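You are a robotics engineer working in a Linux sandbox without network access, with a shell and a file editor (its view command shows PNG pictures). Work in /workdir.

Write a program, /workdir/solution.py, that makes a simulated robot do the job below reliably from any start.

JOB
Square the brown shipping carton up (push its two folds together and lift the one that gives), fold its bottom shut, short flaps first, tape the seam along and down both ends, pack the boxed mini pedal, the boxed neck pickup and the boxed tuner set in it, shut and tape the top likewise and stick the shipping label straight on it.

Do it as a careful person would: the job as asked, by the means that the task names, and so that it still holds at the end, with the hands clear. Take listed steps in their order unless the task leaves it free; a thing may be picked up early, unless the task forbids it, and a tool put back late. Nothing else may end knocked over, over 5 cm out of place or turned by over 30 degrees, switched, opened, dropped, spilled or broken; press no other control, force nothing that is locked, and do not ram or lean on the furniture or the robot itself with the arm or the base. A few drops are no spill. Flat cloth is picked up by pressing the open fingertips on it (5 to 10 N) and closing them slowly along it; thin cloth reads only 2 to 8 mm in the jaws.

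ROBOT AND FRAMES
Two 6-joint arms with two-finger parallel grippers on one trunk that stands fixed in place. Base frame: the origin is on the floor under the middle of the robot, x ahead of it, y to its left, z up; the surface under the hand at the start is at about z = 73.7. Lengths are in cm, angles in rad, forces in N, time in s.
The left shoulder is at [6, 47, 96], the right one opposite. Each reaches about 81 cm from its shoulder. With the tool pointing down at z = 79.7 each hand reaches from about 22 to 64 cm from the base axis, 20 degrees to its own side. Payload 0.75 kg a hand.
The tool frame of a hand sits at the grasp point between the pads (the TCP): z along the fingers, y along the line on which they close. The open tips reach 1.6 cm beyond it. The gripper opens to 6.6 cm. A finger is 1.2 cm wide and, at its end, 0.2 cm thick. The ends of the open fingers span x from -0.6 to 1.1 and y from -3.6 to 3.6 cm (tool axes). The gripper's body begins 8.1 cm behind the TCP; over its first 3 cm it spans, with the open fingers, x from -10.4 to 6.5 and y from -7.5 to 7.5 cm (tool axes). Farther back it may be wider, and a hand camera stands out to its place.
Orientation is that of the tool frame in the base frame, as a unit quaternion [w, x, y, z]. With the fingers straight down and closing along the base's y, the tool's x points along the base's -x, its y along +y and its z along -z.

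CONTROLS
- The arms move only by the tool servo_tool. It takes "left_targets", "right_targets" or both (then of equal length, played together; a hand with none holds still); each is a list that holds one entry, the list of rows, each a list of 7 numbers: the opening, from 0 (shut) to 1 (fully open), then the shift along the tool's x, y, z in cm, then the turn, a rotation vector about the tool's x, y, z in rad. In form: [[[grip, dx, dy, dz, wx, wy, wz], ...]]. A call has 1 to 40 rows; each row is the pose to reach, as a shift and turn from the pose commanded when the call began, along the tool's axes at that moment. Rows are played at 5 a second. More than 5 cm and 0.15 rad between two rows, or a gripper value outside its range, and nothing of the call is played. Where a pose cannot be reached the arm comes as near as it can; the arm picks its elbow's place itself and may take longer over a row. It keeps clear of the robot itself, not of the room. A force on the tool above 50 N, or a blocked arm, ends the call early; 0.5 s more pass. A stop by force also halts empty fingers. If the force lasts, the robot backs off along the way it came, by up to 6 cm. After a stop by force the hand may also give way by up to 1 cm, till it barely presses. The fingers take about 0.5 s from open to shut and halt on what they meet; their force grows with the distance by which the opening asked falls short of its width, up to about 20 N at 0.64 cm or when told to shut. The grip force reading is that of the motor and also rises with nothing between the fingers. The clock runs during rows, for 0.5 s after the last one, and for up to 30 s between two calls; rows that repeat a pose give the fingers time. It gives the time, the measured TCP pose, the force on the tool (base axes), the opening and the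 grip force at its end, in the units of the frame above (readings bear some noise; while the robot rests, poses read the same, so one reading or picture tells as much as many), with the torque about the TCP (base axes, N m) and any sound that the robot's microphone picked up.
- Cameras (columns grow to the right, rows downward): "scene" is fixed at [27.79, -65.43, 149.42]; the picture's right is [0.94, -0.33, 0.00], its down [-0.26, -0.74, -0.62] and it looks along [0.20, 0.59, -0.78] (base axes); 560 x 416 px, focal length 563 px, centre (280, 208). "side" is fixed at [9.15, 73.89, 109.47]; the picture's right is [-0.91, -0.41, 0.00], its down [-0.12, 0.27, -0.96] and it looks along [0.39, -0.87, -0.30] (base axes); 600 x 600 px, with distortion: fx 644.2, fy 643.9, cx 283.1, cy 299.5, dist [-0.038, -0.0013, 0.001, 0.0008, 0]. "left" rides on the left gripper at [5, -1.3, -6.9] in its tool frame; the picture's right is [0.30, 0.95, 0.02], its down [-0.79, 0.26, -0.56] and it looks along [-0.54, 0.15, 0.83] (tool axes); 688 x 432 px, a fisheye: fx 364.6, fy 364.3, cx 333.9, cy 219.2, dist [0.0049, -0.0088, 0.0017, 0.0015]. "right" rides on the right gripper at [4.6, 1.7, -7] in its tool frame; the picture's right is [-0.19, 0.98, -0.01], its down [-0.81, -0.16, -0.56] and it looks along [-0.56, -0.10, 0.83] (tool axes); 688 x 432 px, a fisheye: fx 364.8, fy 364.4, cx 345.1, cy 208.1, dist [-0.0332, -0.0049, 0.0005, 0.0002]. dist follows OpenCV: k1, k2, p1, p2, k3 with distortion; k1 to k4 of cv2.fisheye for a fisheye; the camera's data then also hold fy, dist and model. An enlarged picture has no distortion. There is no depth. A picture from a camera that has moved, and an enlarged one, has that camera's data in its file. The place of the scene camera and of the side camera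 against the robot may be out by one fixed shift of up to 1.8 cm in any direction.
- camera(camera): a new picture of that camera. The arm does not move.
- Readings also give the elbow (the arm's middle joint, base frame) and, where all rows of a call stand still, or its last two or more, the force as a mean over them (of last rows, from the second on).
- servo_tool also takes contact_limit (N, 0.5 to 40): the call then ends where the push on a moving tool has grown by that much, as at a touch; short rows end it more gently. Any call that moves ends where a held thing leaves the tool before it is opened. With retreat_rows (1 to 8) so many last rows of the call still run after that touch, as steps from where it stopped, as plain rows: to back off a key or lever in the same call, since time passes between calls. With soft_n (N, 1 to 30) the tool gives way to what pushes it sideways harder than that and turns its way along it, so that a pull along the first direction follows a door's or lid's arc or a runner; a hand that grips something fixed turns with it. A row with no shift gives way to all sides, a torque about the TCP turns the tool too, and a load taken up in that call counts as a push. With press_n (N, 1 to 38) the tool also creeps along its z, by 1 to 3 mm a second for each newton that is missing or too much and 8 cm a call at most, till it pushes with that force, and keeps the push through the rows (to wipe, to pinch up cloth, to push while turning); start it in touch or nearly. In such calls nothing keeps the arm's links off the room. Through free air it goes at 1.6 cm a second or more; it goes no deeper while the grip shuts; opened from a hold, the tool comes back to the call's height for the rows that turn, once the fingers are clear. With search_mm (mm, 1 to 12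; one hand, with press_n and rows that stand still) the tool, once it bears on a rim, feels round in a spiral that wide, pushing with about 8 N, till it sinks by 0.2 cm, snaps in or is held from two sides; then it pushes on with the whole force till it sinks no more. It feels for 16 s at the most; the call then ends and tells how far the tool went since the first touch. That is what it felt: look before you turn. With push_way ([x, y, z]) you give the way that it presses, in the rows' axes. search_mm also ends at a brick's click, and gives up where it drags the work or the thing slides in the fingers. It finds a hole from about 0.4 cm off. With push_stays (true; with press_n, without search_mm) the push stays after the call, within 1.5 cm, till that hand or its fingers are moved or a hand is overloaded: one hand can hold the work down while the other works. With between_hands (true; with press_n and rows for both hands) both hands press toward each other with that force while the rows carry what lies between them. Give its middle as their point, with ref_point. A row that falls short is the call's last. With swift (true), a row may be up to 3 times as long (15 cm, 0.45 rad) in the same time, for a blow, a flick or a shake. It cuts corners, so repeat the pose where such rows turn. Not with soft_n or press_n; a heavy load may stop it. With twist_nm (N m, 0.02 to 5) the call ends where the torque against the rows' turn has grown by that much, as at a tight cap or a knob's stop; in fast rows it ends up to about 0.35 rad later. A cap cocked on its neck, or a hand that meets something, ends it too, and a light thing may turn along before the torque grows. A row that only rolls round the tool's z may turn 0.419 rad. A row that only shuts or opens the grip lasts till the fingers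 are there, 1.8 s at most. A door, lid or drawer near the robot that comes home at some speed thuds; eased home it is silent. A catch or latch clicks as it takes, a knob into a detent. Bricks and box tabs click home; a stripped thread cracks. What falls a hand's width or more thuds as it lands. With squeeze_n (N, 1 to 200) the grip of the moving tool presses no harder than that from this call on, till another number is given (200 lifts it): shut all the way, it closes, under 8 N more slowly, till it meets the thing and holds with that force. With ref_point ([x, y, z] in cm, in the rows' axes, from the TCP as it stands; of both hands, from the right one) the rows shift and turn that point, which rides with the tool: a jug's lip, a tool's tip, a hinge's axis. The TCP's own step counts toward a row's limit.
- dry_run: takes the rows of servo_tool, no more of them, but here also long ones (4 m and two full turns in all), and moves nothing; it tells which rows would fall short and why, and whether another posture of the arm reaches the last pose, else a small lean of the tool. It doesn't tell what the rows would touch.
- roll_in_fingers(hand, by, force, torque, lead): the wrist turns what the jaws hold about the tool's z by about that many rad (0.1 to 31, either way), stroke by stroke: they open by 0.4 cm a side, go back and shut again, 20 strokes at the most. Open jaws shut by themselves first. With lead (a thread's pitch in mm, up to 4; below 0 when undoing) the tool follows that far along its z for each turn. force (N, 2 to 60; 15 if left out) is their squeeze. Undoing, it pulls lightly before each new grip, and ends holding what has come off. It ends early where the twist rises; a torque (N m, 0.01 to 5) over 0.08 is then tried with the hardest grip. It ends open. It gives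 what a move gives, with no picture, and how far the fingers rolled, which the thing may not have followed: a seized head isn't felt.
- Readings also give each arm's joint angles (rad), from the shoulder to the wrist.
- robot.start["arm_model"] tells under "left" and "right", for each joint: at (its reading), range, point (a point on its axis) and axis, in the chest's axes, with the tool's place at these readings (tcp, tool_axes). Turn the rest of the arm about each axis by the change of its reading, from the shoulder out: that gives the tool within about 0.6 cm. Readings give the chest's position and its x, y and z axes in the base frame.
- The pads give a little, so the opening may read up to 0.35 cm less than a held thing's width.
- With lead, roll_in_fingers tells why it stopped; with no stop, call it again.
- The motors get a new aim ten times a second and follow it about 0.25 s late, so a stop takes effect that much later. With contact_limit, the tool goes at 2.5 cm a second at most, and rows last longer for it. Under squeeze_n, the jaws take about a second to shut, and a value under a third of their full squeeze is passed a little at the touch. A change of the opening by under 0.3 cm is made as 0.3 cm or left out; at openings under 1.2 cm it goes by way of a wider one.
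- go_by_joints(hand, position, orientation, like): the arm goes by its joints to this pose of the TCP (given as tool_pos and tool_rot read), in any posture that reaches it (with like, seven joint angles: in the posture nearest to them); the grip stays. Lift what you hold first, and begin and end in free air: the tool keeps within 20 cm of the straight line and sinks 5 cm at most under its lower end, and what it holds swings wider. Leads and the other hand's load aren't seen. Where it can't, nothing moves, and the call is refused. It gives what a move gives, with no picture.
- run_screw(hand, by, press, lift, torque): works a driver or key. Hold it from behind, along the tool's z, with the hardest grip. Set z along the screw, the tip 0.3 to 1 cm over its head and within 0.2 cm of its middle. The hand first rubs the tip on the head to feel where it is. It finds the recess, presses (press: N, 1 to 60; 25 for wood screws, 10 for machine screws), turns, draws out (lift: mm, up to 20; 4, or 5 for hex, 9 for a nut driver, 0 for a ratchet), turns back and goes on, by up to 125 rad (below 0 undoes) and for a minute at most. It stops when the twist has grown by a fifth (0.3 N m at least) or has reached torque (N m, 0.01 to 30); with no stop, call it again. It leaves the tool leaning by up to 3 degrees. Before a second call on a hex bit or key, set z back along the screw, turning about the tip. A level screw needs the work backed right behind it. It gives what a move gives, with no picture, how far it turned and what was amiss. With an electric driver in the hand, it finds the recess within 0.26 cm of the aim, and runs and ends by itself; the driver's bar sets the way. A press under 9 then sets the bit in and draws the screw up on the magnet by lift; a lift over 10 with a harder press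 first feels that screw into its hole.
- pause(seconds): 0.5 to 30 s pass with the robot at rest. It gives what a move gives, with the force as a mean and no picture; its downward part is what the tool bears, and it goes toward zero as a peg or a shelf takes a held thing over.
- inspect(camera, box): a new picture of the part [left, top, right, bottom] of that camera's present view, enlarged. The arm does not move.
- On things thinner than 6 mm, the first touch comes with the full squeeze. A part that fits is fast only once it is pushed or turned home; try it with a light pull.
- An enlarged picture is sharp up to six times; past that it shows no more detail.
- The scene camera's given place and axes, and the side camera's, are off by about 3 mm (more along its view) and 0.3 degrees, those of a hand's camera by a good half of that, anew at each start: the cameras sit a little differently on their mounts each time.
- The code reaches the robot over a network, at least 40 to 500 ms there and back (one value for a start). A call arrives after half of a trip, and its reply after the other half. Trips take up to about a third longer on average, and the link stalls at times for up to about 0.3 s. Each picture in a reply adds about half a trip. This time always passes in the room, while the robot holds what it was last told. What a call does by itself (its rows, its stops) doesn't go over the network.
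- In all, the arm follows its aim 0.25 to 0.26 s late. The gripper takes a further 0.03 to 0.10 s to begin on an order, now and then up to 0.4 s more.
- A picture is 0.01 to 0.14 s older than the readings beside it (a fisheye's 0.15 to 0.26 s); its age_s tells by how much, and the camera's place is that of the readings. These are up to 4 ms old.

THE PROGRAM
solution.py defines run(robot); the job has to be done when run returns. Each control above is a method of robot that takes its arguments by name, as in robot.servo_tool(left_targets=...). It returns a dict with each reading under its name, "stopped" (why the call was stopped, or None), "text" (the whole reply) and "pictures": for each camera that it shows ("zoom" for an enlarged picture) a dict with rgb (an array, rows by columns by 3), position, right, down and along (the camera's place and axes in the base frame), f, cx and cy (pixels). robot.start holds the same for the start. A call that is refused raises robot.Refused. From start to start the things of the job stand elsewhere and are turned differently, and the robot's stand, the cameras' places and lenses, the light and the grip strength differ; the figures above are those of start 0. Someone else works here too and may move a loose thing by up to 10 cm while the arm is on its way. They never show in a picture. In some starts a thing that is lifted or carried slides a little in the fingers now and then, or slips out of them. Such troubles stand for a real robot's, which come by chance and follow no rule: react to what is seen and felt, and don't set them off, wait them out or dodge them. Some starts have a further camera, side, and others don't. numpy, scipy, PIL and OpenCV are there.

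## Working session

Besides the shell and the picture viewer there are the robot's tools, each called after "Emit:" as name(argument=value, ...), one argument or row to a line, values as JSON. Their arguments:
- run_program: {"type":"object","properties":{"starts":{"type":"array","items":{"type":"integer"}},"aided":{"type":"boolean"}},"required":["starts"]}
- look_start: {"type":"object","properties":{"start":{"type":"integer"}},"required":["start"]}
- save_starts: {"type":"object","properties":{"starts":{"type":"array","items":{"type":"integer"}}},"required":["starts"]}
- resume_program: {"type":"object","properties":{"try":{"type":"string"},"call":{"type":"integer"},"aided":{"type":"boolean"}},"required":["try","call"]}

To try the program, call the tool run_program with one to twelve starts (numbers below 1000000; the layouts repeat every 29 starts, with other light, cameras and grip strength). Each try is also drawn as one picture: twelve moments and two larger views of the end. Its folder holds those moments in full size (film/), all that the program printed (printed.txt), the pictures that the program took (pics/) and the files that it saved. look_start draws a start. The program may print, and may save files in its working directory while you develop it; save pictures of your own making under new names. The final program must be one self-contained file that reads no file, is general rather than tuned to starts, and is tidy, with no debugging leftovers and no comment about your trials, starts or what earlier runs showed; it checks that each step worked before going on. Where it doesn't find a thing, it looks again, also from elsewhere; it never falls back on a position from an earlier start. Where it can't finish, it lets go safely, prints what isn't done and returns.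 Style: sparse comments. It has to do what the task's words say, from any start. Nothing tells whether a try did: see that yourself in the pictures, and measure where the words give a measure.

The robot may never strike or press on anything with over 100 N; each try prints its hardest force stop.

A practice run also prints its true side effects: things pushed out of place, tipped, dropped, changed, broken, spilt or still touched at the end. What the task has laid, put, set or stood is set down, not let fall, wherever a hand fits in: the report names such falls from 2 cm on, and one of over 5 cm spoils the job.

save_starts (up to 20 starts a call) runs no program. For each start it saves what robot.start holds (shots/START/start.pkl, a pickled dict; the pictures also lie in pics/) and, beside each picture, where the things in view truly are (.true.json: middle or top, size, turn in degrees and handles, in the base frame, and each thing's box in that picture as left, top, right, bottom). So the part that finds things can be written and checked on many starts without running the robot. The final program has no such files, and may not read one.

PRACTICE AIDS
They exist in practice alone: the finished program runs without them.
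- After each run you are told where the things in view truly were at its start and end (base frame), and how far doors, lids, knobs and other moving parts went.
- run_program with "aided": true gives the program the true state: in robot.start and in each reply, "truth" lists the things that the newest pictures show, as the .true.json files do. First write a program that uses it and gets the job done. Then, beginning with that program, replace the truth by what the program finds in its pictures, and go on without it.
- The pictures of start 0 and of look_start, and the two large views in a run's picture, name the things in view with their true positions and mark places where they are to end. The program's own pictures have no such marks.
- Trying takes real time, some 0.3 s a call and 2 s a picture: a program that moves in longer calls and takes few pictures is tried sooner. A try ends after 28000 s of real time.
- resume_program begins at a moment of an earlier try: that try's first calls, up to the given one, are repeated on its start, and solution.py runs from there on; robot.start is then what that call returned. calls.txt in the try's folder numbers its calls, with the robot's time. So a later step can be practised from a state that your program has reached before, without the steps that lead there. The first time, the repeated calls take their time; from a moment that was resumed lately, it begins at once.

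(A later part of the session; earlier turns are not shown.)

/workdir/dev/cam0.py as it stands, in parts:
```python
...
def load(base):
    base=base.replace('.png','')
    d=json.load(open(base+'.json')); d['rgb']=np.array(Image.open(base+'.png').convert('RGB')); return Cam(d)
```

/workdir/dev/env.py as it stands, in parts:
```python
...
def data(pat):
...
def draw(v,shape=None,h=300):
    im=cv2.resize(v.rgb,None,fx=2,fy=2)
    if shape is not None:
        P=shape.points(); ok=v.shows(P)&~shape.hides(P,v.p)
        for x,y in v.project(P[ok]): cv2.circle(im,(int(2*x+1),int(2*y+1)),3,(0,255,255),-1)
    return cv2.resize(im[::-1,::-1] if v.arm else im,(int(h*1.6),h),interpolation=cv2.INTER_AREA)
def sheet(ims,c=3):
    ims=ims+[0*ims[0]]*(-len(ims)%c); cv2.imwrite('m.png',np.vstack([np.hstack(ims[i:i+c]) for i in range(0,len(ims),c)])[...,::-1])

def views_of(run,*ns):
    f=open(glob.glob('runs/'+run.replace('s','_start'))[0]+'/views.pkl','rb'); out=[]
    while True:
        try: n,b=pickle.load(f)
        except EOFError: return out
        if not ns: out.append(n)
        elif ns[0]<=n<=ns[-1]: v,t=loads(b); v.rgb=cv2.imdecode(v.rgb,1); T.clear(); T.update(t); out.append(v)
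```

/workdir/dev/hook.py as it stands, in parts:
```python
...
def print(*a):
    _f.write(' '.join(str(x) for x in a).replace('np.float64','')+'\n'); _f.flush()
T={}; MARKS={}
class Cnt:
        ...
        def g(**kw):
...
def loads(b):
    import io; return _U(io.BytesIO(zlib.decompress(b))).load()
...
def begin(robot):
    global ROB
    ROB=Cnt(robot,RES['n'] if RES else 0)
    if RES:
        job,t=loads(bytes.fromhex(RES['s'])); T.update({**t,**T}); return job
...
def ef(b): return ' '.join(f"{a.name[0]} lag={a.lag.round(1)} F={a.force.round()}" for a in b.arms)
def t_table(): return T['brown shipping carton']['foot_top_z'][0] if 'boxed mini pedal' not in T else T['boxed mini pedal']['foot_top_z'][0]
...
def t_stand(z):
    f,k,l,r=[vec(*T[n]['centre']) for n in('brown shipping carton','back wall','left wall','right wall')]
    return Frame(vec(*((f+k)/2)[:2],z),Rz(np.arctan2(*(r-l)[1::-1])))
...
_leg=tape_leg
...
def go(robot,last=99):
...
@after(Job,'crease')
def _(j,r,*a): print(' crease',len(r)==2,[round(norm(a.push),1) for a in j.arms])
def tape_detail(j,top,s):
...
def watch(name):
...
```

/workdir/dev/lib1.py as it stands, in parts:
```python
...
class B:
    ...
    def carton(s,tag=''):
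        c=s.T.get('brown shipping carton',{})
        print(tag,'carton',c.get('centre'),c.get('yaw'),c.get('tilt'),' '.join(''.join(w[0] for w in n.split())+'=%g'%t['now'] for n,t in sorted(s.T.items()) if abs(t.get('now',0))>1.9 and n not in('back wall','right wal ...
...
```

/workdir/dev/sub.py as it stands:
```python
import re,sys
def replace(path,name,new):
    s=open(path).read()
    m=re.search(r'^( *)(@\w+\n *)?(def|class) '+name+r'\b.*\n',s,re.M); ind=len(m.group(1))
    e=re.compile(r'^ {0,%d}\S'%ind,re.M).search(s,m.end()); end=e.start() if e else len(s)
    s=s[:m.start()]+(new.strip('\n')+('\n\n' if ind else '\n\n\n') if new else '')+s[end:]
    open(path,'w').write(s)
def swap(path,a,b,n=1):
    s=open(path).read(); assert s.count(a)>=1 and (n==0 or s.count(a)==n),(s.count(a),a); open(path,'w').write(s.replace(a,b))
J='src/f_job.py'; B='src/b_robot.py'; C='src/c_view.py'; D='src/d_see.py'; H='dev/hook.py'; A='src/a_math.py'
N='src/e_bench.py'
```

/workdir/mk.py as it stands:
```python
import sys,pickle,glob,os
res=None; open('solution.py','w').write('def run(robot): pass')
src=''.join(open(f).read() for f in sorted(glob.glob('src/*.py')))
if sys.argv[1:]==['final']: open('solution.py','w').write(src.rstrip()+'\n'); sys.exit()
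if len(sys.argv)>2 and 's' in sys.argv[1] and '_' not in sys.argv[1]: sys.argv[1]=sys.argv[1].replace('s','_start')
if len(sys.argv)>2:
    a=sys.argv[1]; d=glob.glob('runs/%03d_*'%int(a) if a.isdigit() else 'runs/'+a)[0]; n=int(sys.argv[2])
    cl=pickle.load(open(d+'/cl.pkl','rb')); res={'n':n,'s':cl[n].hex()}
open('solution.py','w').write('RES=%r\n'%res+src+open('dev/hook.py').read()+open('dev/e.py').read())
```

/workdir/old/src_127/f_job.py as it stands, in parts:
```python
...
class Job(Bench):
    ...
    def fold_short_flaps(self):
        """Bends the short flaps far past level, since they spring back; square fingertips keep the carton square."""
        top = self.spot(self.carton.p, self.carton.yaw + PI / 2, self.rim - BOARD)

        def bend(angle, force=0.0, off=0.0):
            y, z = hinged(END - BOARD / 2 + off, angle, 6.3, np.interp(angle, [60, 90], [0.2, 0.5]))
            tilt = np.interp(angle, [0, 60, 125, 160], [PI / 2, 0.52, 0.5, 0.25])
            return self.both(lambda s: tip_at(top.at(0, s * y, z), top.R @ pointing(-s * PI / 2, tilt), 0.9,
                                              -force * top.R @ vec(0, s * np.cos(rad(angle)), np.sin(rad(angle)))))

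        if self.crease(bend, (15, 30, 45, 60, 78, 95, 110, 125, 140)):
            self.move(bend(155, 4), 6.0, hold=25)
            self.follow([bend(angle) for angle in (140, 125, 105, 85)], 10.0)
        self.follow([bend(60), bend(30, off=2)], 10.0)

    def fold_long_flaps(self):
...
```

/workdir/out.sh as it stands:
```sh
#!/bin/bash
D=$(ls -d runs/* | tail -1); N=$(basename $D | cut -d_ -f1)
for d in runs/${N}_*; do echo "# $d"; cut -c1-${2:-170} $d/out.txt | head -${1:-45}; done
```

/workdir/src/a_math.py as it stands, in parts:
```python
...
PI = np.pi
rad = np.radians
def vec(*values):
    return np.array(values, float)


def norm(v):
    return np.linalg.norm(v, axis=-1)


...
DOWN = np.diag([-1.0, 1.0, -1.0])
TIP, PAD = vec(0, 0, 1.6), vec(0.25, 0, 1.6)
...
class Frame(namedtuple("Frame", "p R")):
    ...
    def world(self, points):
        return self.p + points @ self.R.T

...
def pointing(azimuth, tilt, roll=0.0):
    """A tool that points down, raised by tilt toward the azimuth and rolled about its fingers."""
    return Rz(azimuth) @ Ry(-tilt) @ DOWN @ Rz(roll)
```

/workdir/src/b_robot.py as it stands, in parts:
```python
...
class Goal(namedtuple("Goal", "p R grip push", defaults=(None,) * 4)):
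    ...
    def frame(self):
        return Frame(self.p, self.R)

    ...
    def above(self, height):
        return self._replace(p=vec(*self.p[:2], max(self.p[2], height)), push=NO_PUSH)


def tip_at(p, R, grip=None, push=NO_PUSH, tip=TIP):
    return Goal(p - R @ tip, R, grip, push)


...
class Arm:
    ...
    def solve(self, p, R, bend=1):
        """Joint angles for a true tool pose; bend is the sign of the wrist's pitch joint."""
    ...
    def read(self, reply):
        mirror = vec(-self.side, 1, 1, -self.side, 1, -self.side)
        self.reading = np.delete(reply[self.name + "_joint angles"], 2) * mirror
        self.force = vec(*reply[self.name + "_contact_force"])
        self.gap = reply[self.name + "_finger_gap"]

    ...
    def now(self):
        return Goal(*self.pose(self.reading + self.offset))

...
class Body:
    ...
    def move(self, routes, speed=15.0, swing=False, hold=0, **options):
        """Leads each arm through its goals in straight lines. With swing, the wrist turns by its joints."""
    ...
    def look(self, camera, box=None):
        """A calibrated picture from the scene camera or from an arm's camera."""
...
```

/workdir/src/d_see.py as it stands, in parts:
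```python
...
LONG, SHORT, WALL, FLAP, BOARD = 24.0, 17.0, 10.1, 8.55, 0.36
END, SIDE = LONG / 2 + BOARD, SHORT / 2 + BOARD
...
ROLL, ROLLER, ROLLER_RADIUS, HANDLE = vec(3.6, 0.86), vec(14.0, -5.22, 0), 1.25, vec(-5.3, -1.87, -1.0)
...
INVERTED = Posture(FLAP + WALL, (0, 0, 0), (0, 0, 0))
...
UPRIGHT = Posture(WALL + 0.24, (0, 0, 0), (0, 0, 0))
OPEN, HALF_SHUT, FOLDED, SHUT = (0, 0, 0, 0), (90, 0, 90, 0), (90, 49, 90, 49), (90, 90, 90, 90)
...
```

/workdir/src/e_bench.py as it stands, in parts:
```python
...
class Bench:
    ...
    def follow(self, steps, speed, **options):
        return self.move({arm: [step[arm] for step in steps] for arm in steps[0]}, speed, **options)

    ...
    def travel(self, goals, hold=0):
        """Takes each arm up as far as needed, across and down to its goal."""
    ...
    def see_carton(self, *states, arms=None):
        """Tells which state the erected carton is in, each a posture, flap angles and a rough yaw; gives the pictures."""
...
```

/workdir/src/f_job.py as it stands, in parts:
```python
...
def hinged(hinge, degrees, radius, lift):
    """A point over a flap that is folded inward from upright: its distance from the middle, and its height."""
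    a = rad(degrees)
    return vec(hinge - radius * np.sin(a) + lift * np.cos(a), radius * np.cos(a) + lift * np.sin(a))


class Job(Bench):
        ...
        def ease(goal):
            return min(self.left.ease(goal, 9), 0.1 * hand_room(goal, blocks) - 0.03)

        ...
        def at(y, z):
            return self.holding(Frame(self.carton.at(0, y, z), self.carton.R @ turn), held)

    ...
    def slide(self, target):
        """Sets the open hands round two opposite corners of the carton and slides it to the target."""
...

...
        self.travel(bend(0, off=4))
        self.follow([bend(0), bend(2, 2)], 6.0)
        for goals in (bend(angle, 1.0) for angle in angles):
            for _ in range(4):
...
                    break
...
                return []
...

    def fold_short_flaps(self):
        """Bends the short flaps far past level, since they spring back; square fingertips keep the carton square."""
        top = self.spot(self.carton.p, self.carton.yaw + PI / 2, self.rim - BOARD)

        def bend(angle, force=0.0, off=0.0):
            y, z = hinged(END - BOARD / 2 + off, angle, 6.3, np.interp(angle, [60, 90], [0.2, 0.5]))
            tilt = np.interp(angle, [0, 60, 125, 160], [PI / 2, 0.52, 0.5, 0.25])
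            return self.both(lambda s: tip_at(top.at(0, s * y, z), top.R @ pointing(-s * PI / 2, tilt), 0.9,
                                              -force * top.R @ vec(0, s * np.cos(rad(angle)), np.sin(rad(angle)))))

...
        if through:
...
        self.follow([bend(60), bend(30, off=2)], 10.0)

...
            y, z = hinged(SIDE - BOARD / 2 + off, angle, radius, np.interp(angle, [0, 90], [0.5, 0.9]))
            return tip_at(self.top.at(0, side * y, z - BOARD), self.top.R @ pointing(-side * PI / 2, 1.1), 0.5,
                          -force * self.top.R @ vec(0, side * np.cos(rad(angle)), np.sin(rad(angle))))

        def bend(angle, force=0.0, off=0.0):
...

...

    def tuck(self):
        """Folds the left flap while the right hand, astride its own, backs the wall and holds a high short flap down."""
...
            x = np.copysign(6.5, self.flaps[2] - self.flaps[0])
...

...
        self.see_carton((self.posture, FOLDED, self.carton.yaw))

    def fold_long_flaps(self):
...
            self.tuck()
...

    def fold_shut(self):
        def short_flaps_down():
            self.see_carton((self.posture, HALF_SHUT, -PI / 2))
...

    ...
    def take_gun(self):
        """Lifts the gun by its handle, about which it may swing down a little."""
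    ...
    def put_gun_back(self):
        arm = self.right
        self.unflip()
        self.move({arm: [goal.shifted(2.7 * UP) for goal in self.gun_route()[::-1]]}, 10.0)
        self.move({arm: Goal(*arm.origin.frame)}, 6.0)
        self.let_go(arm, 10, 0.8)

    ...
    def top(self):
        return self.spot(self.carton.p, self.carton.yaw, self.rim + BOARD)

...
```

```bash
cd /workdir && ./out.sh 190 | grep -v -E '^ (held|confirm|see unm|w stow|  roller|track)' | cut -c1-170 | head -40; cp $(ls -d runs/* | tail -1)/z.png m.png
```

```text
# runs/129_start11
 crease False [(9.0), (4.4)]
 see up 523 [0.29] [38.9 -2.1] -1.54 [83. -3. 76.  1.] -1.9 ([84, -1, 76, 0], '[ 0.  -0.1  0. ] -0.3')
 see up 535 [0.3] [42.1 -6.2] -0.48 [84.  1. 77.  0.] -2.4 ([83, -1, 76, 0], '[ 0.4 -0.   0. ] -0.2')
 w tuck 536 None [83, -1, 76, 0] [41.8 -6.2  0. ] l lag=[-0.1 -0.1 -0.2] F=[-16.   8.   1.] r lag=[-0.2  0.1 -0. ] F=[-0.  0.  4.]
 w tuck 540 None [83, -1, 91, 0] [41.8 -6.2  0. ] l lag=[-0.1 -0.1 -0.2] F=[-16.   8.   2.] r lag=[-0.3  0.1 -0.5] F=[-0.  0. 11.]
 w tuck 544 None [83, 8, 92, 2] [41.8 -6.8  0. ] l lag=[-4.6 -3.9  0.4] F=[-1. 16.  5.] r lag=[-0.3  0.2 -0.5] F=[-5. -6. 11.]
 w tuck 548 None [83, 17, 88, 1] [38.8 -8.4  0. ] l lag=[-2.8 -2.4  1.1] F=[ 6.  3. -8.] r lag=[ 0.4 -0.   0.9] F=[-2. -1. -9.]
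 w tuck 552 None [83, 20, 88, 2] [38.2 -8.5  0. ] l lag=[-2.3 -1.9  0.9] F=[ 4.  4. -8.] r lag=[ 0.5 -0.1  0.7] F=[-2. -2. -8.]
 w tuck 556 None [83, 7, 88, 1] [37.  -9.1  0. ] l lag=[-0.  -0.1  0.1] F=[ 10. -16.  10.] r lag=[-0.1  0.1 -0.2] F=[ 1.  2. -4.]
 w tuck 562 None [83, 7, 88, 1] [37.  -9.1  0. ] l lag=[0. 0. 0.] F=[ 9. -6.  6.] r lag=[ 0.1 -0.  -0.2] F=[6. 2. 2.]
 see up 567 [0.27] [37.2 -9.3] -0.58 [83.  7. 88.  2.] -2.1 ([83, 7, 88, 1], '[ 0.2 -0.2  0. ] -0.1')
 crease False [(8.2), (3.4)]
[83, 10, 80, 7] [36.8 -8.4  0. ] l lag=[-0.1 -0.2  0.3] F=[ 2. -1. -7.] r lag=[-0.2 -0.1 -0. ] F=[ 2. -1. -7.]
 see up 583 [0.29] [37.2 -8.5] -0.58 [84. 11. 79.  7.] -0.6 ([83, 10, 80, 7], '[ 0.3 -0.1  0. ] -0.4')
 see up 595 [0.31] [41.7 -5.5] -1.53 [83.  9. 79.  5.] -0.2 ([83, 10, 80, 5], '[ 0.2 -0.2  0. ] -0.0')
 crease False [(8.1), (7.8)]
 see up 614 [0.3] [41.8 -5.5] -1.54 [83.  8. 77.  5.] -0.6 ([84, 8, 78, 5], '[ 0.3 -0.2  0. ] -0.4')
 see up 626 [0.31] [42.2 -6.4] -0.48 [84.  9. 78.  6.] -0.9 ([83, 8, 78, 5], '[ 0.3 -0.1  0. ] -0.3')
 w tuck 627 None [83, 8, 78, 5] [41.9 -6.4  0. ] l lag=[-0.1 -0.1 -0.2] F=[-18.  10.   1.] r lag=[0.  0.  0.1] F=[-3. -3.  2.]
 w tuck 631 None [83, 8, 92, 6] [41.9 -6.4  0. ] l lag=[-0.2 -0.1 -0.1] F=[-14.   8.   1.] r lag=[-0.2 -0.  -0.4] F=[ 2.  2. 11.]
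 w tuck 635 None [89, 82, 92, 6] [42.  -6.8  0. ] l lag=[-0.5 -0.  -0.6] F=[0. 4. 8.] r lag=[-0.3  0.  -0.4] F=[ 2.  1. 11.]
 w tuck 639 None [86, 46, 88, 6] [42.  -6.8  0. ] l lag=[0.2 0.1 0.5] F=[ 1. -2. -7.] r lag=[-0.   0.   0.1] F=[ 2.  2. -5.]
 w tuck 643 None [86, 46, 88, 6] [42.  -6.8  0. ] l lag=[0.2 0.1 0.3] F=[ 1. -1. -6.] r lag=[-0.  0. -0.] F=[ 2.  1. -6.]
 w tuck 647 None [86, 46, 88, 6] [42.  -6.8  0. ] l lag=[-0.1 -0.2  0.1] F=[ 3. -4. -0.] r lag=[-0.  -0.2  0.1] F=[ 1.  1. -5.]
 w tuck 653 None [86, 46, 88, 6] [42.  -6.8  0. ] l lag=[ 0.   0.1 -0.2] F=[ 9. -5.  5.] r lag=[ 0. -0.  0.] F=[8. 0. 5.]
 see up 658 [0.29] [42.3 -6.9] -0.51 [86. 46. 87.  8.] -1.4 ([86, 46, 88, 6], '[ 0.3 -0.2  0. ] -0.5')
 crease True [(2.6), (3.0)]
[88, 46, 88, 51] [41.8 -6.8  0. ] l lag=[0.1 0.1 0.3] F=[ 8. -5. -5.] r lag=[-0.  -0.1  0.2] F=[ 1. -1. -7.]
 see up 675 [0.37] [42.2 -6.9] -0.5 [88. 45. 87. 50.] -1.3 ([88, 46, 88, 51], '[ 0.3 -0.1  0. ] -0.0')
== mark folding the top shut 675 t 1400.9
 see gun 677 [0.39, 0.39] [-0.1 -0.3 -0.1] 0.3
 tape 0.1 -0.2 -0.2r 0.2r 0.1r 0.1 0.1 0.3r 0.1r 0.1r -0.1r -0.1r 0.0 -0.1 -0.1 -0.0r 0.1r -0.1 0.1r -0.2 0.1 0.1r 0.0r 0.1r -0.2rS -0.3S 0.2
 see up 754 [0.28] [42.2 -6.9] -0.5 [90. 90. 90. 90.] -1.1 ([90, 90, 90, 90], '[ 0.3 -0.2  0. ] -0.1')
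 taped True [0.59] [(7.0), (7.0)]
== mark taping the top 757 t 1589.0
```

View /workdir/m.png

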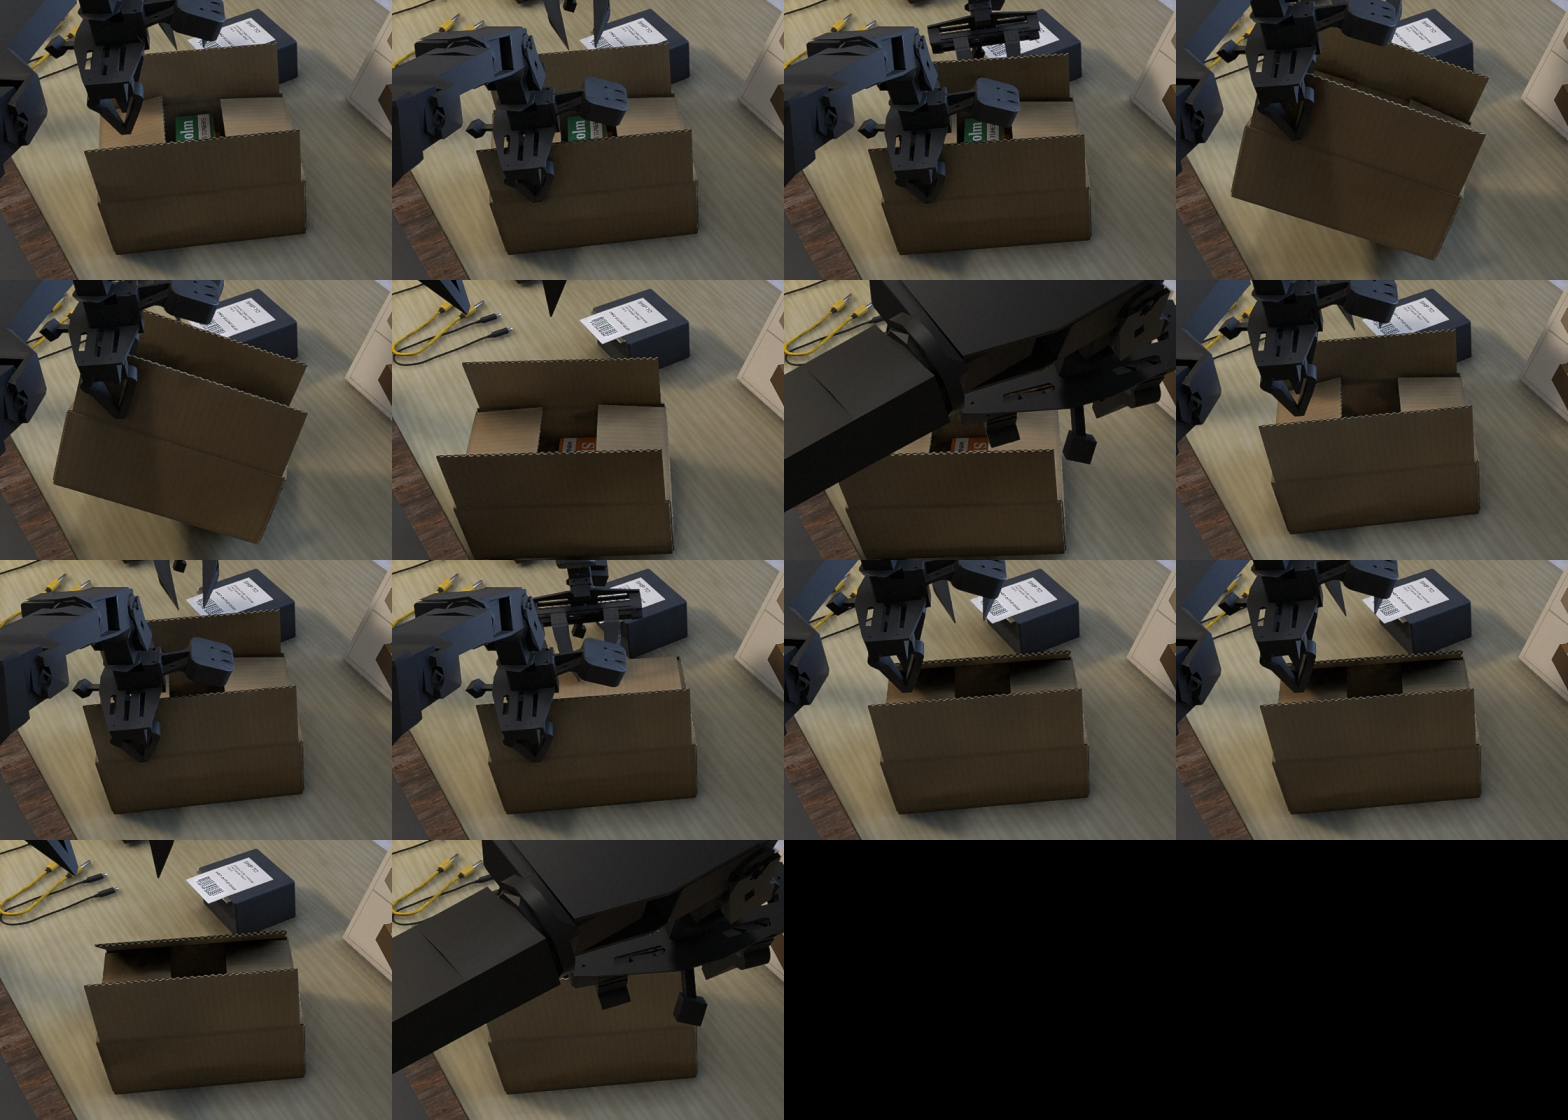

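```bash
cd /workdir && cat > /tmp/p.py <<'E'
exec(open('dev/sub.py').read())
replace(J,'crease','''
    def crease(self, bend, angles, last):
        """Leads the hands through the angles, each pushing as hard as its flap needs; gives those that got through."""
        forces = dict.fromkeys(bend(0), 3.5)
        self.travel(bend(0, off=4))
        self.follow([bend(0), bend(2, 2)], 6.0)
        for goals in (bend(angle, 1.0) for angle in angles):
            for _ in range(4):
                self.move({arm: goals[arm]._replace(push=force * goals[arm].push) for arm, force in forces.items()}, 6.0)
                behind = {arm: arm.lag @ goals[arm].push for arm in forces}
                forces = {arm: np.clip(force + 1.3 * behind[arm], 1.5, 9) for arm, force in forces.items()}
                if max(behind.values()) < 0.6:
                    break
            forces = {arm: force for arm, force in forces.items() if behind[arm] < 0.6}
            if not forces:
                return []
        self.move({arm: bend(*last)[arm] for arm in forces}, 6.0, hold=25)
        return list(forces)
''')
swap(J,'''        if self.crease(bend, (15, 30, 45, 60, 78, 95, 110, 125, 140)):
            self.move(bend(155, 4), 6.0, hold=25)
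            self.follow([bend(angle) for angle in (140, 125, 105, 85)], 10.0)
        self.follow([bend(60), bend(30, off=2)], 10.0)
''','''        through = self.crease(bend, (15, 30, 45, 60, 78, 95, 110, 125, 140), (155, 4))
        if through:
            self.move({arm: [bend(angle)[arm] for angle in (140, 125, 105, 85)] for arm in through}, 10.0)
        self.follow([bend(60), bend(30, off=2)], 10.0)
''')
replace(J,'on_long_flap','''
    def bend_long_flaps(self, folding, backing=()):
        """Some hands fold the long flaps on their sides, while others back the wall, so that the carton does not slide."""
        def touch(side, angle, radius, force, off):
            y, z = hinged(SIDE - BOARD / 2 + off, angle, radius, np.interp(angle, [0, 90], [0.5, 0.9]))
            return tip_at(self.top.at(0, side * y, z - BOARD), self.top.R @ pointing(-side * PI / 2, 1.1), 0.5,
                          -force * self.top.R @ vec(0, side * np.cos(rad(angle)), np.sin(rad(angle))))

        def bend(angle, force=0.0, off=0.0):
            return {**{arm: touch(arm.side, angle, 6, force, off) for arm in folding},
                    **{arm: touch(arm.side, 0, -1.5, force, off) for arm in backing}}

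        self.crease(bend, (15, 30, 45, 60, 75), (88, 4.5))
        self.move({arm: arm.now.above(self.top.p[2] + FLAP + 2) for arm in bend(0)}, 10.0)
''')
replace(J,'tuck','''
    def tuck(self):
        """Folds the left flap while the right hand, astride its own, backs the wall and holds a high short flap down."""
        def astride(y, z):
            x = np.copysign(6.5, self.flaps[2] - self.flaps[0])
            return tip_at(self.top.at(x, y - SIDE, z), self.top.R @ DOWN, 0.55)

        self.travel({self.right: astride(0.7, FLAP + 2)})
        self.move({self.right: [astride(0.7, 3), astride(1.3, 2), astride(1.3, -1.1)]}, 6.0)
        self.bend_long_flaps([self.left])
        self.move({self.right: [astride(0.3, 1.5), astride(0.3, FLAP + 2)]}, 8.0)
        self.see_carton((self.posture, FOLDED, self.carton.yaw))
''')
replace(J,'fold_long_flaps','''
    def fold_long_flaps(self):
        if min(self.flaps[::2]) < 84.5 and max(self.flaps[1::2]) < 20:
            self.tuck()
        self.bend_long_flaps(self.arms, [arm for arm in self.arms if arm.side * (self.flaps[1] - self.flaps[3]) > 20])
''')
swap(J,'''            if self.posture == UPRIGHT and min(self.flaps[::2]) < 84 and max(self.flaps[1::2]) < 20:
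                self.tuck()
''','')
swap(J,"return max(self.flaps[::2]) > 80 and min(self.flaps[::2]) > (80 if self.posture == INVERTED else 55)","return max(self.flaps[::2]) > 84 and min(self.flaps[::2]) > (80 if self.posture == INVERTED else 55)")
swap(H,"print(' crease',r,","print(' crease',len(r)==2,")
E
python3 /tmp/p.py; grep -h -A1 'crease True' runs/122*/out.txt | grep 'see inv' | sed -E 's/.*\] -?[0-9.]+ (\[[^]]*\]).*\((\[[^]]*\]).*/\1 \2/' | head -30 | paste - - -; cat > dev/e.py <<'E'
def fl(j,*a):
    j.look('scene'); return [round(T[q+' top flap']['now']) for q in('left','back','right','front')],t_stand(0).p.round(1),ef(j.body)
watch('tuck')(fl)
def run(robot): go(robot,7)
E
python3 mk.py 127s11 501
```

```text
[87. -1. 86. -0.] [89, 0, 89, 0]	[89. 49. 88. 39.] [90, 51, 90, 40]	[89. 52. 87. 47.] [89, 53, 90, 50]
[88. -1. 88.  3.] [89, 0, 89, 0]	[90. 50. 88. 47.] [89, 51, 89, 49]	[87. -3. 87.  2.] [89, 0, 89, 0]
[88. 50. 88. 48.] [89, 52, 89, 51]	[86.  1. 88.  0.] [89, 0, 89, 0]	[88. 51. 87. 48.] [89, 51, 89, 50]
[86. -3. 86.  3.] [89, 0, 88, 0]	[88. 50. 87. 48.] [89, 52, 89, 51]	[87. -1. 87.  1.] [89, 0, 89, 0]
[88. 50. 87. 48.] [89, 52, 89, 51]	[88.  1. 87. -2.] [89, 0, 88, 0]	[88. 50. 88. 49.] [89, 51, 89, 51]
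[86.  2. 87. -2.] [89, 0, 88, 0]	[88. 51. 88. 49.] [89, 52, 89, 51]	[87. -0. 88. -0.] [89, 0, 89, 0]
[88. 50. 87. 49.] [89, 51, 89, 50]	[88. -1. 88. -1.] [89, 0, 89, 0]	[88. 49. 88. 48.] [90, 50, 90, 50]
[87.  0. 87. -1.] [89, 0, 88, 0]	[90. 50. 88. 48.] [89, 50, 89, 50]	
```

Emit:
resume_program(
  try="127_start11",
  call=501,
  aided=true,
)

```text
start 11: the program ran to its end; ended at 1259 s after 90 calls; force stops 0; side effects: none; picture: runs/130_start11/film.png
truly, at the start (base frame, cm): brown shipping carton middle [41.4, -8.7, 74.6], turned -92.0 degrees; boxed mini pedal middle [30.5, 17.5, 76.5], turned -99.0 degrees; brown shipping carton inside top [36.9, -8.5, 83.2], turned -92.0 degrees; boxed neck pickup middle [47.7, 18.0, 76.2], turned -104.0 degrees; boxed tuner set middle [39.5, 16.5, 76.3], turned -99.0 degrees; shipping label middle [59.2, 15.2, 81.9], turned -92.0 degrees; brown shipping carton left bottom flap middle [32.5, -4.8, 75.2], turned to 0.0 degrees (shut 90.0, open 0.0); brown shipping carton front bottom flap middle [32.0, -8.3, 74.6], turned to 0.0 degrees (shut 90.0, open 0.0); brown shipping carton left wall middle [41.5, -5.2, 75.2], turned to 2.0 degrees (shut 90.0, open 0.0); brown shipping carton back bottom flap middle [31.4, -25.3, 75.5], turned to 0.0 degrees (shut 90.0, open 0.0); brown shipping carton back wall middle [40.8, -25.6, 75.5], turned to 178.0 degrees (shut 90.0, open 0.0); brown shipping carton right bottom flap middle [31.6, -28.8, 74.9], turned to -0.0 degrees (shut 90.0, open 0.0); brown shipping carton left top flap middle [50.5, -5.5, 75.2], turned to 0.0 degrees (shut 90.0, open 0.0); brown shipping carton front top flap middle [50.7, -9.0, 74.6], turned to 0.0 degrees (shut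 90.0, open 0.0); brown shipping carton right wall middle [40.6, -29.2, 74.9], turned to 2.0 degrees (shut 90.0, open 0.0); power lead middle [35.0, 36.0, 74.6]
truly, at the end (base frame, cm): brown shipping carton middle [37.5, -13.9, 79.6], turned 154.0 degrees; boxed neck pickup middle [37.4, -10.7, 76.8], turned -25.0 degrees; shipping label middle [59.2, 15.2, 81.9], turned -92.0 degrees; brown shipping carton front top flap middle [39.0, -10.8, 87.4], turned to 51.5 degrees (shut 90.0, open 0.0); brown shipping carton back top flap middle [43.0, -0.9, 87.5], turned to 49.4 degrees (shut 90.0, open 0.0); brown shipping carton right top flap middle [34.0, -2.4, 84.4], turned to 88.8 degrees (shut 90.0, open 0.0); red tape gun middle [43.9, -50.7, 77.3], turned 59.0 degrees; power lead middle [35.0, 36.0, 74.6]; power plug middle [45.0, 33.1, 74.9], turned -92.0 degrees; brown shipping carton back wall middle [44.4, 2.1, 79.6], turned to 92.2 degrees (shut 90.0, open 0.0); brown shipping carton left top flap middle [48.0, -9.4, 84.3], turned to 90.2 degrees (shut 90.0, open 0.0); patch lead middle [34.0, 39.8, 75.0]; brown shipping carton right wall middle [30.0, -0.6, 79.6], turned to 87.8 degrees (shut 90.0, open 0.0); power plug middle [45.2, 38.3, 74.9], turned -92.0 degrees; patch plug middle [43.9, 42.5, 75.0], turned -63.0 degrees; brown shipping carton left wall middle [52.0, -11.1, 79.6], turned to 87.8 degrees (shut 90.0, open 0.0)
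truly, parts that move: brown shipping carton left bottom flap turns from 90 (shut) to 0 (open) degrees: 0 at the start, 0 to 90.6 on the way, 89.7 at the end; brown shipping carton front bottom flap turns from 90 (shut) to 0 (open) degrees: 0 at the start, 0 to 0 on the way, 0 at the end; brown shipping carton left wall turns from 90 (shut) to 0 (open) degrees: 2 at the start, 2 to 87.8 on the way, 87.8 at the end; brown shipping carton back bottom flap turns from 90 (shut) to 0 (open) degrees: 0 at the start, 0 to 90.1 on the way, 90 at the end; brown shipping carton back wall turns from 90 (shut) to 0 (open) degrees: 178 at the start, 92.2 to 178 on the way, 92.2 at the end; brown shipping carton right bottom flap turns from 90 (shut) to 0 (open) degrees: -0 at the start, -0 to 89.8 on the way, 89.7 at the end; brown shipping carton left top flap turns from 90 (shut) to 0 (open) degrees: 0 at the start, 0 to 149.5 on the way, 90.2 at the end; brown shipping carton front top flap turns from 90 (shut) to 0 (open) degrees: 0 at the start, 0 to 90 on the way, 51.5 at the end
```

```bash
cd /workdir && ./out.sh 190 | cut -c1-150 | head -40
```

```text
# runs/130_start11
 crease False [(9.0), (4.0)]
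 see up 525 [0.28] [38.8  0.6] -1.55 [90. -2. 78. -0.] -2.4 ([90, -1, 79, 0], '[ 0.2 -0.2  0. ] -0.3')
 see up 537 [0.29] [41.3 -6. ] -0.45 [91. -0. 79.  1.] -2.4 ([90, -1, 79, 0], '[ 0.3 -0.1  0. ] -0.3')
 w tuck 538 [90, -1, 79, 0] [41.  -5.9  0. ] l lag=[-0.2 -0.1 -0.1] F=[ 7. -7.  6.] r lag=[0.  0.1 0.1] F=[-3. -3.  1.]
 w tuck 540 [90, -1, 91, 1] [41.  -5.9  0. ] l lag=[-0.2 -0.1 -0.1] F=[ 8. -5.  6.] r lag=[-0.3 -0.  -0.5] F=[ 2.  1. 14.]
 w tuck 542 [90, -1, 91, 1] [41.  -5.9  0. ] l lag=[ 0.  -0.  -0.1] F=[-15.   7.   2.] r lag=[-0.4 -0.1 -0.5] F=[ 2.  2. 12.]
 w tuck 544 [90, 2, 91, 1] [41.  -5.9  0. ] l lag=[ 0.1  0.3 -0.2] F=[0. 2. 2.] r lag=[-0.4 -0.1 -0.5] F=[ 2.  2. 11.]
 w tuck 546 [90, 8, 91, 1] [41.  -5.9  0. ] l lag=[-0.3 -0.2 -0.1] F=[-5.  9.  3.] r lag=[-0.4 -0.1 -0.5] F=[ 2.  1. 12.]
 w tuck 548 [90, 13, 91, 1] [41.  -5.9  0. ] l lag=[-1.  -1.   0.1] F=[-10.  16.   4.] r lag=[-0.4 -0.1 -0.5] F=[ 1.  2. 12.]
 w tuck 550 [90, 15, 91, 1] [41.  -5.9  0. ] l lag=[-1.  -0.8  0.1] F=[-1.  9.  4.] r lag=[-0.4 -0.1 -0.5] F=[ 2.  2. 11.]
 w tuck 552 [90, 24, 91, 1] [41.  -5.9  0. ] l lag=[-0.4 -0.2  0. ] F=[-5. 13.  4.] r lag=[-0.4 -0.1 -0.5] F=[ 2.  2. 11.]
 w tuck 554 [90, 38, 91, 1] [41.  -5.9  0. ] l lag=[-0.3 -0.2 -0.1] F=[-4. 11.  6.] r lag=[-0.4 -0.1 -0.5] F=[ 2.  2. 10.]
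 w tuck 556 [90, 57, 91, 1] [41.  -5.9  0. ] l lag=[-0.3 -0.2 -0.2] F=[-6. 10.  8.] r lag=[-0.4 -0.1 -0.5] F=[ 1.  1. 13.]
 w tuck 558 [90, 77, 91, 1] [41.  -5.9  0. ] l lag=[ 0.   0.  -0.1] F=[-1.  3.  8.] r lag=[-0.4 -0.1 -0.5] F=[ 2.  2. 13.]
 w tuck 560 [90, 86, 91, 1] [41.  -5.9  0. ] l lag=[-0.   0.1 -0.3] F=[ 1. -1.  7.] r lag=[-0.4 -0.1 -0.5] F=[ 2.  1. 12.]
 crease False [(4.5), (0.0)]
 w tuck 562 [90, 50, 91, 1] [41.  -5.9  0. ] l lag=[0.  0.  0.2] F=[ 1. -1. -6.] r lag=[-0.4 -0.1 -0.5] F=[ 2.  2. 13.]
 w tuck 564 [90, 50, 89, 0] [41.  -5.9  0. ] l lag=[0.  0.  0.2] F=[ 1. -1. -7.] r lag=[-0.2 -0.1  0.1] F=[ 1.  2. -6.]
 w tuck 566 [90, 50, 89, 0] [41.  -5.9  0. ] l lag=[ 0.  -0.   0.3] F=[ 1. -2. -6.] r lag=[-0.2 -0.1  0.1] F=[ 1.  0. -6.]
 w tuck 568 [90, 50, 89, 0] [41.  -5.9  0. ] l lag=[-0.  -0.1  0. ] F=[  8. -15.   8.] r lag=[ 0.1  0.1 -0.1] F=[ 1.  1. -5.]
 w tuck 572 [90, 50, 89, 0] [41.  -5.9  0. ] l lag=[-0.1  0.1 -0. ] F=[ 7. -6.  6.] r lag=[-0.  -0.  -0.1] F=[7. 0. 3.]
 see up 575 [0.29] [41.3 -6. ] -0.45 [91. 50. 88.  2.] -2.0 ([90, 50, 89, 0], '[ 0.4 -0.2  0. ] -0.2')
 crease True [(4.5), (4.5)]
 see up 591 [0.39] [41.3 -6. ] -0.45 [87. 49. 87. 50.] -2.2 ([90, 49, 89, 52], '[ 0.3 -0.1  0. ] -0.1')
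== mark folding the top shut 591 t 1257.7
```

```bash
cd /workdir && cat > /tmp/p.py <<'E'
exec(open('dev/sub.py').read())
swap(J,"return max(self.flaps[::2]) > 84 and min(self.flaps[::2]) > (80 if self.posture == INVERTED else 55)","less, more = sorted(self.flaps[::2])\n            return less > 80 or (self.posture == UPRIGHT and less > 55 and more > 84)")
swap(J,"        if min(self.flaps[::2]) < 84.5 and","        if self.posture == UPRIGHT and min(self.flaps[::2]) < 84.5 and")
E
python3 /tmp/p.py; awk '/mark folding the bottom/{f=1} /mark taping the bottom/{f=0} f' runs/122_start14/out.txt | cut -c1-200 | head -14; sed -n 164,176p runs/122_start14/calls.txt; grep -E 'CLIP|taped' runs/122_start0/out.txt; grep -h taped runs/122*/out.txt | paste - - -
```

```text
== mark folding the bottom shut 163 t 373.8
 see gun 165 [0.37, 0.1] [-0.1 -0.  -0.1] -0.5
 confirm [0.33] [-0.  -0.1  0.1] 1.2
  STOP 169 1 (right hand): the force on the tool passed its limit at 50 N (the re
 held [0.39] [-0.4 -0.7 -0.8] [-0.01 -0.09 -0.03]
   roller err [ 0.15 -0.11  0.36] piv 0.46 pad -3.0
 see unmoved True 0.31 0.31
 track [0.61] [0.9 0.1]
 held [0.37] [-0.2 -0.2  0.2] [0.01 0.02 0.02]
   roller err [0.14 0.04 0.26] piv 0.48 pad -3.1
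 track [0.29] [0.4 0.1]
 held [0.37] [-0.1 -0.5 -0. ] [0.02 0.01 0.05]
   roller err [ 0.07 -0.11  0.2 ] piv 0.49 pad -3.2
 track [0.31] [0.3 0.1]
164 381.7 s servo_tool
165 382.1 s camera
166 386.0 s servo_tool
167 386.3 s camera
168 388.7 s servo_tool
169 389.9 s servo_tool
170 391.5 s go_by_joints
171 392.6 s go_by_joints
172 400.1 s servo_tool
173 402.2 s servo_tool
174 404.5 s servo_tool
175 407.8 s servo_tool
176 408.2 s camera
  CLIP 263 right 5.4 [ 0.38  0.93  0.31  0.42  1.9  -1.48]
  CLIP 264 right 5.4 [ 0.38  0.93  0.31  0.42  1.9  -1.48]
 taped True [0.57] [(1.0), (6.0), (1.0), (6.2), (4.3), (5.9)]
 taped True [0.63] [(7.0), (7.0)]
 taped True [0.57] [(1.0), (6.0), (1.0), (6.2), (4.3), (5.9)]	 taped True [0.63] [(7.0), (7.0)]	 taped True [0.63] [(6.0), (6.0)]
 taped True [0.65] [(7.0), (7.0)]	 taped True [0.59] [(5.9), (6.1)]	 taped True [0.6] [(5.4), (6.1)]
 taped True [0.61] [(7.0), (7.0)]	 taped True [0.58] [(5.8), (6.1)]	 taped True [0.61] [(7.0), (7.0)]
 taped True [0.57] [(5.7), (6.0)]	 taped True [0.59] [(7.0), (7.0)]	 taped True [0.54] [(5.6), (6.1)]
 taped True [0.55] [(7.0), (7.0)]	 taped True [0.57] [(5.4), (6.1)]	 taped True [0.57] [(7.0), (7.0)]
 taped True [0.43] [(5.8), (6.0)]	 taped True [0.67] [(7.0), (7.0)]	 taped True [0.67] [(6.3), (6.1)]
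 taped True [0.68] [(7.0), (7.0)]	 taped True [0.54] [(5.8), (6.3)]	 taped True [0.59] [(7.0), (7.0)]
```

```bash
cd /workdir; cat > /tmp/t.py <<'E'
exec(open('dev/env.py').read())
for d in sorted(glob.glob('runs/122_*')+glob.glob('runs/107_*')):
    try: cl=pickle.load(open(d+'/cl.pkl','rb'))
    except Exception: continue
    j,t=loads(cl[min(cl)]); g=tip_at(j.gun.world(HANDLE + (0.2, 0, -1.75)), j.gun.R @ pointing(0, 0.22), 0.7, tip=PAD); a=j.right
    print(d[5:],g.p[:2].round(),round(j.gun.yaw,2),round(norm(g.p-20*g.R[:,2]-a.shoulder),1),a.solve(g.p,g.R).round(2),round(a.ease(g,7),2))
V=views_of('122s0',263,272); sheet([draw(v,None,260) for v in V],2)
E
python3 /tmp/t.py; grep -n -B3 -A3 'CLIP 263' runs/122_start0/out.txt | cut -c1-200; grep -i -m3 'force' runs/122_start14/printed.txt | cut -c1-400; ls runs/122_start14 | head -30
```

```text
107_start0 [ 45. -45.] -0.35 35.4 [ 0.13  0.49  2.06 -0.25  0.41  0.71] 0.31
107_start1 [ 41. -54.] -0.07 31.4 [-0.22  0.38  2.26  0.11  0.28 -0.25] 0.18
107_start19 [ 51. -50.] 0.72 42.2 [-0.13  0.59  1.82  0.29  0.61 -1.09] 0.51
107_start2 [ 43. -52.] 0.18 32.7 [-0.17  0.43  2.21  0.25  0.31 -0.58] 0.21
107_start4 [ 38. -60.] 0.17 30.5 [-0.47  0.4   2.27  0.43  0.32 -1.04] 0.22
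107_start5 [ 48. -50.] 0.62 39.3 [-0.15  0.56  1.92  0.31  0.53 -1.02] 0.43
107_start6 [ 37. -61.] 0.47 32.0 [-0.53  0.43  2.22  0.47  0.41 -1.42] 0.31
122_start0 [ 45. -45.] -0.35 35.5 [ 0.13  0.48  2.06 -0.25  0.42  0.7 ] 0.32
122_start10 [ 31. -41.] -0.76 24.0 [ 0.39  0.24  2.5  -0.58  0.37  1.69] 0.27
122_start11 [ 43. -56.] 1.05 36.7 [-0.36  0.49  2.02  0.37  0.63 -1.7 ] 0.53
122_start12 [ 34. -39.] -0.19 24.9 [ 0.38  0.27  2.47 -0.5   0.25  1.05] 0.15
122_start13 [ 50. -57.] 1.22 45.0 [-0.32  0.65  1.68  0.3   0.83 -1.74] 0.55
122_start14 [ 45. -48.] -0.16 35.0 [ 0.    0.45  2.12 -0.1   0.35  0.25] 0.25
122_start15 [ 38. -49.] 0.21 27.7 [-0.12  0.35  2.38  0.35  0.21 -0.68] 0.11
122_start16 [ 39. -46.] -0.49 29.7 [ 0.08  0.35  2.3  -0.39  0.32  0.94] 0.22
122_start3 [ 42. -52.] 1.11 34.9 [-0.28  0.44  2.11  0.39  0.59 -1.72] 0.49
122_start7 [ 44. -45.] 0.47 33.7 [ 0.02  0.41  2.15  0.25  0.39 -0.67] 0.29
122_start8 [ 48. -44.] 0.09 38.1 [ 0.06  0.5   1.98  0.02  0.44 -0.05] 0.34
37- track [0.27] [-0.5  0.2]
38- tape 0.2 -0.2 -0.3r 0.0r 0.2r 0.1 0.1 0.3r 0.1r 0.0r -0.0r -0.2r -0.1r -0.1 -0.1 0.2r -0.2r 0.0 0.1r -0.1 -0.1 0.2r -0.0r -0.1r -0.1 -0.1r 0.2S -0.1
39- see inv 260 [0.16] [42.7 -4.5] -0.34 [90. 90. 90. 90.] 1.9 ([90, 90, 90, 90], '[ 0.4 -0.1  0. ] 0.7')
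40:  CLIP 263 right 5.4 [ 0.38  0.93  0.31  0.42  1.9  -1.48]
41-  CLIP 264 right 5.4 [ 0.38  0.93  0.31  0.42  1.9  -1.48]
42- taped True [0.57] [(1.0), (6.0), (1.0), (6.2), (4.3), (5.9)]
43-== mark taping the bottom 271 t 537.1
calls.txt
cl.pkl
d_027_survey.pkl
d_178_heldgun.pkl
d_206_heldgun.pkl
d_219_heldgun.pkl
d_243_shut.pkl
d_246_ends.pkl
d_449_heldgun.pkl
d_477_heldgun.pkl
d_490_heldgun.pkl
d_502_heldgun.pkl
d_525_shut.pkl
d_528_ends.pkl
d_544_heldlabel.pkl
d_560_shut.pkl
film
film.png
out.txt
pics
printed.txt
solution.py
views.pkl
```

View /workdir/m.png

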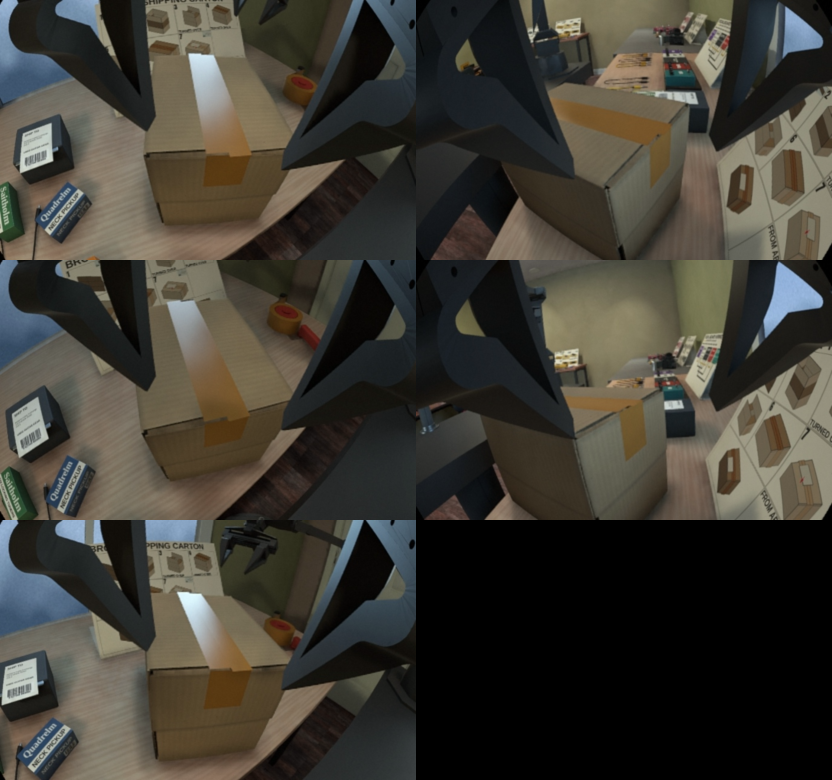

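```bash
cd /workdir && cat > /tmp/t.py <<'E'
exec(open('dev/env.py').read())
o=[]
for k,d in data('122*/*ends 107*/*ends 10[0-6]*/*ends 09*/*ends'):
    p=d['prior']; c=p['carton']; r=[]
    for v,x in zip(d['views'],(END,-END)):
        r.append([round(float(_leg(v,Frame(c.at(x+dx,0,p['posture'].rim),c.R))),1) for dx in(-.6,-.3,0,.3,.6)])
    if min(map(min,r))<3.3: print(k,*r)
E
python3 /tmp/t.py | cut -c1-100 | tail -40; cat > dev/e.py <<'E'
@watch('take_gun')
def _(j):
    a=j.right; return [ef(j.body)[-45:],round(a.now.frame.world(PAD)[2]-t_table(),2),a.gap,ROB.last['right_moment'],(ROB.last['stopped'] or '')[:300]]
def run(robot):
    j=begin(robot)
    for _ in range(2): j.take_gun(); j.put_gun_back()
E
python3 mk.py 122s14 163
```

```text
090s4 284_ends [1.5, 1.5, 1.5, 1.5, 1.5] [1.0, 1.0, 1.0, 1.0, 1.0]
094s4 277_ends [1.0, 1.0, 1.0, 1.0, 1.0] [5.1, 5.7, 6.2, 6.7, 7.0]
095s5 319_ends [1.0, 1.0, 1.0, 1.0, 1.0] [1.0, 1.0, 3.7, 2.5, 1.1]
095s5 440_ends [1.0, 1.0, 1.0, 1.0, 1.0] [1.0, 1.0, 2.3, 1.1, 1.0]
095s5 561_ends [1.0, 1.0, 1.0, 1.0, 1.0] [1.0, 1.0, 1.0, 3.3, 2.7]
101s0 276_ends [4.5, 4.1, 3.7, 1.0, 1.0] [3.3, 3.8, 4.3, 4.7, 5.2]
101s0 384_ends [4.9, 4.5, 4.1, 3.6, 1.0] [5.1, 5.6, 6.1, 6.6, 7.0]
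107s19 530_ends [7.0, 7.0, 7.0, 7.0, 7.0] [1.8, 2.0, 2.3, 2.5, 2.8]
107s19 613_ends [7.0, 7.0, 7.0, 7.0, 7.0] [1.8, 2.0, 2.3, 2.6, 2.8]
107s19 697_ends [7.0, 7.0, 7.0, 7.0, 7.0] [1.8, 2.0, 2.3, 2.6, 2.8]
122s0 271_ends [5.0, 4.7, 4.3, 1.0, 1.0] [5.2, 5.5, 5.9, 6.2, 6.6]
```

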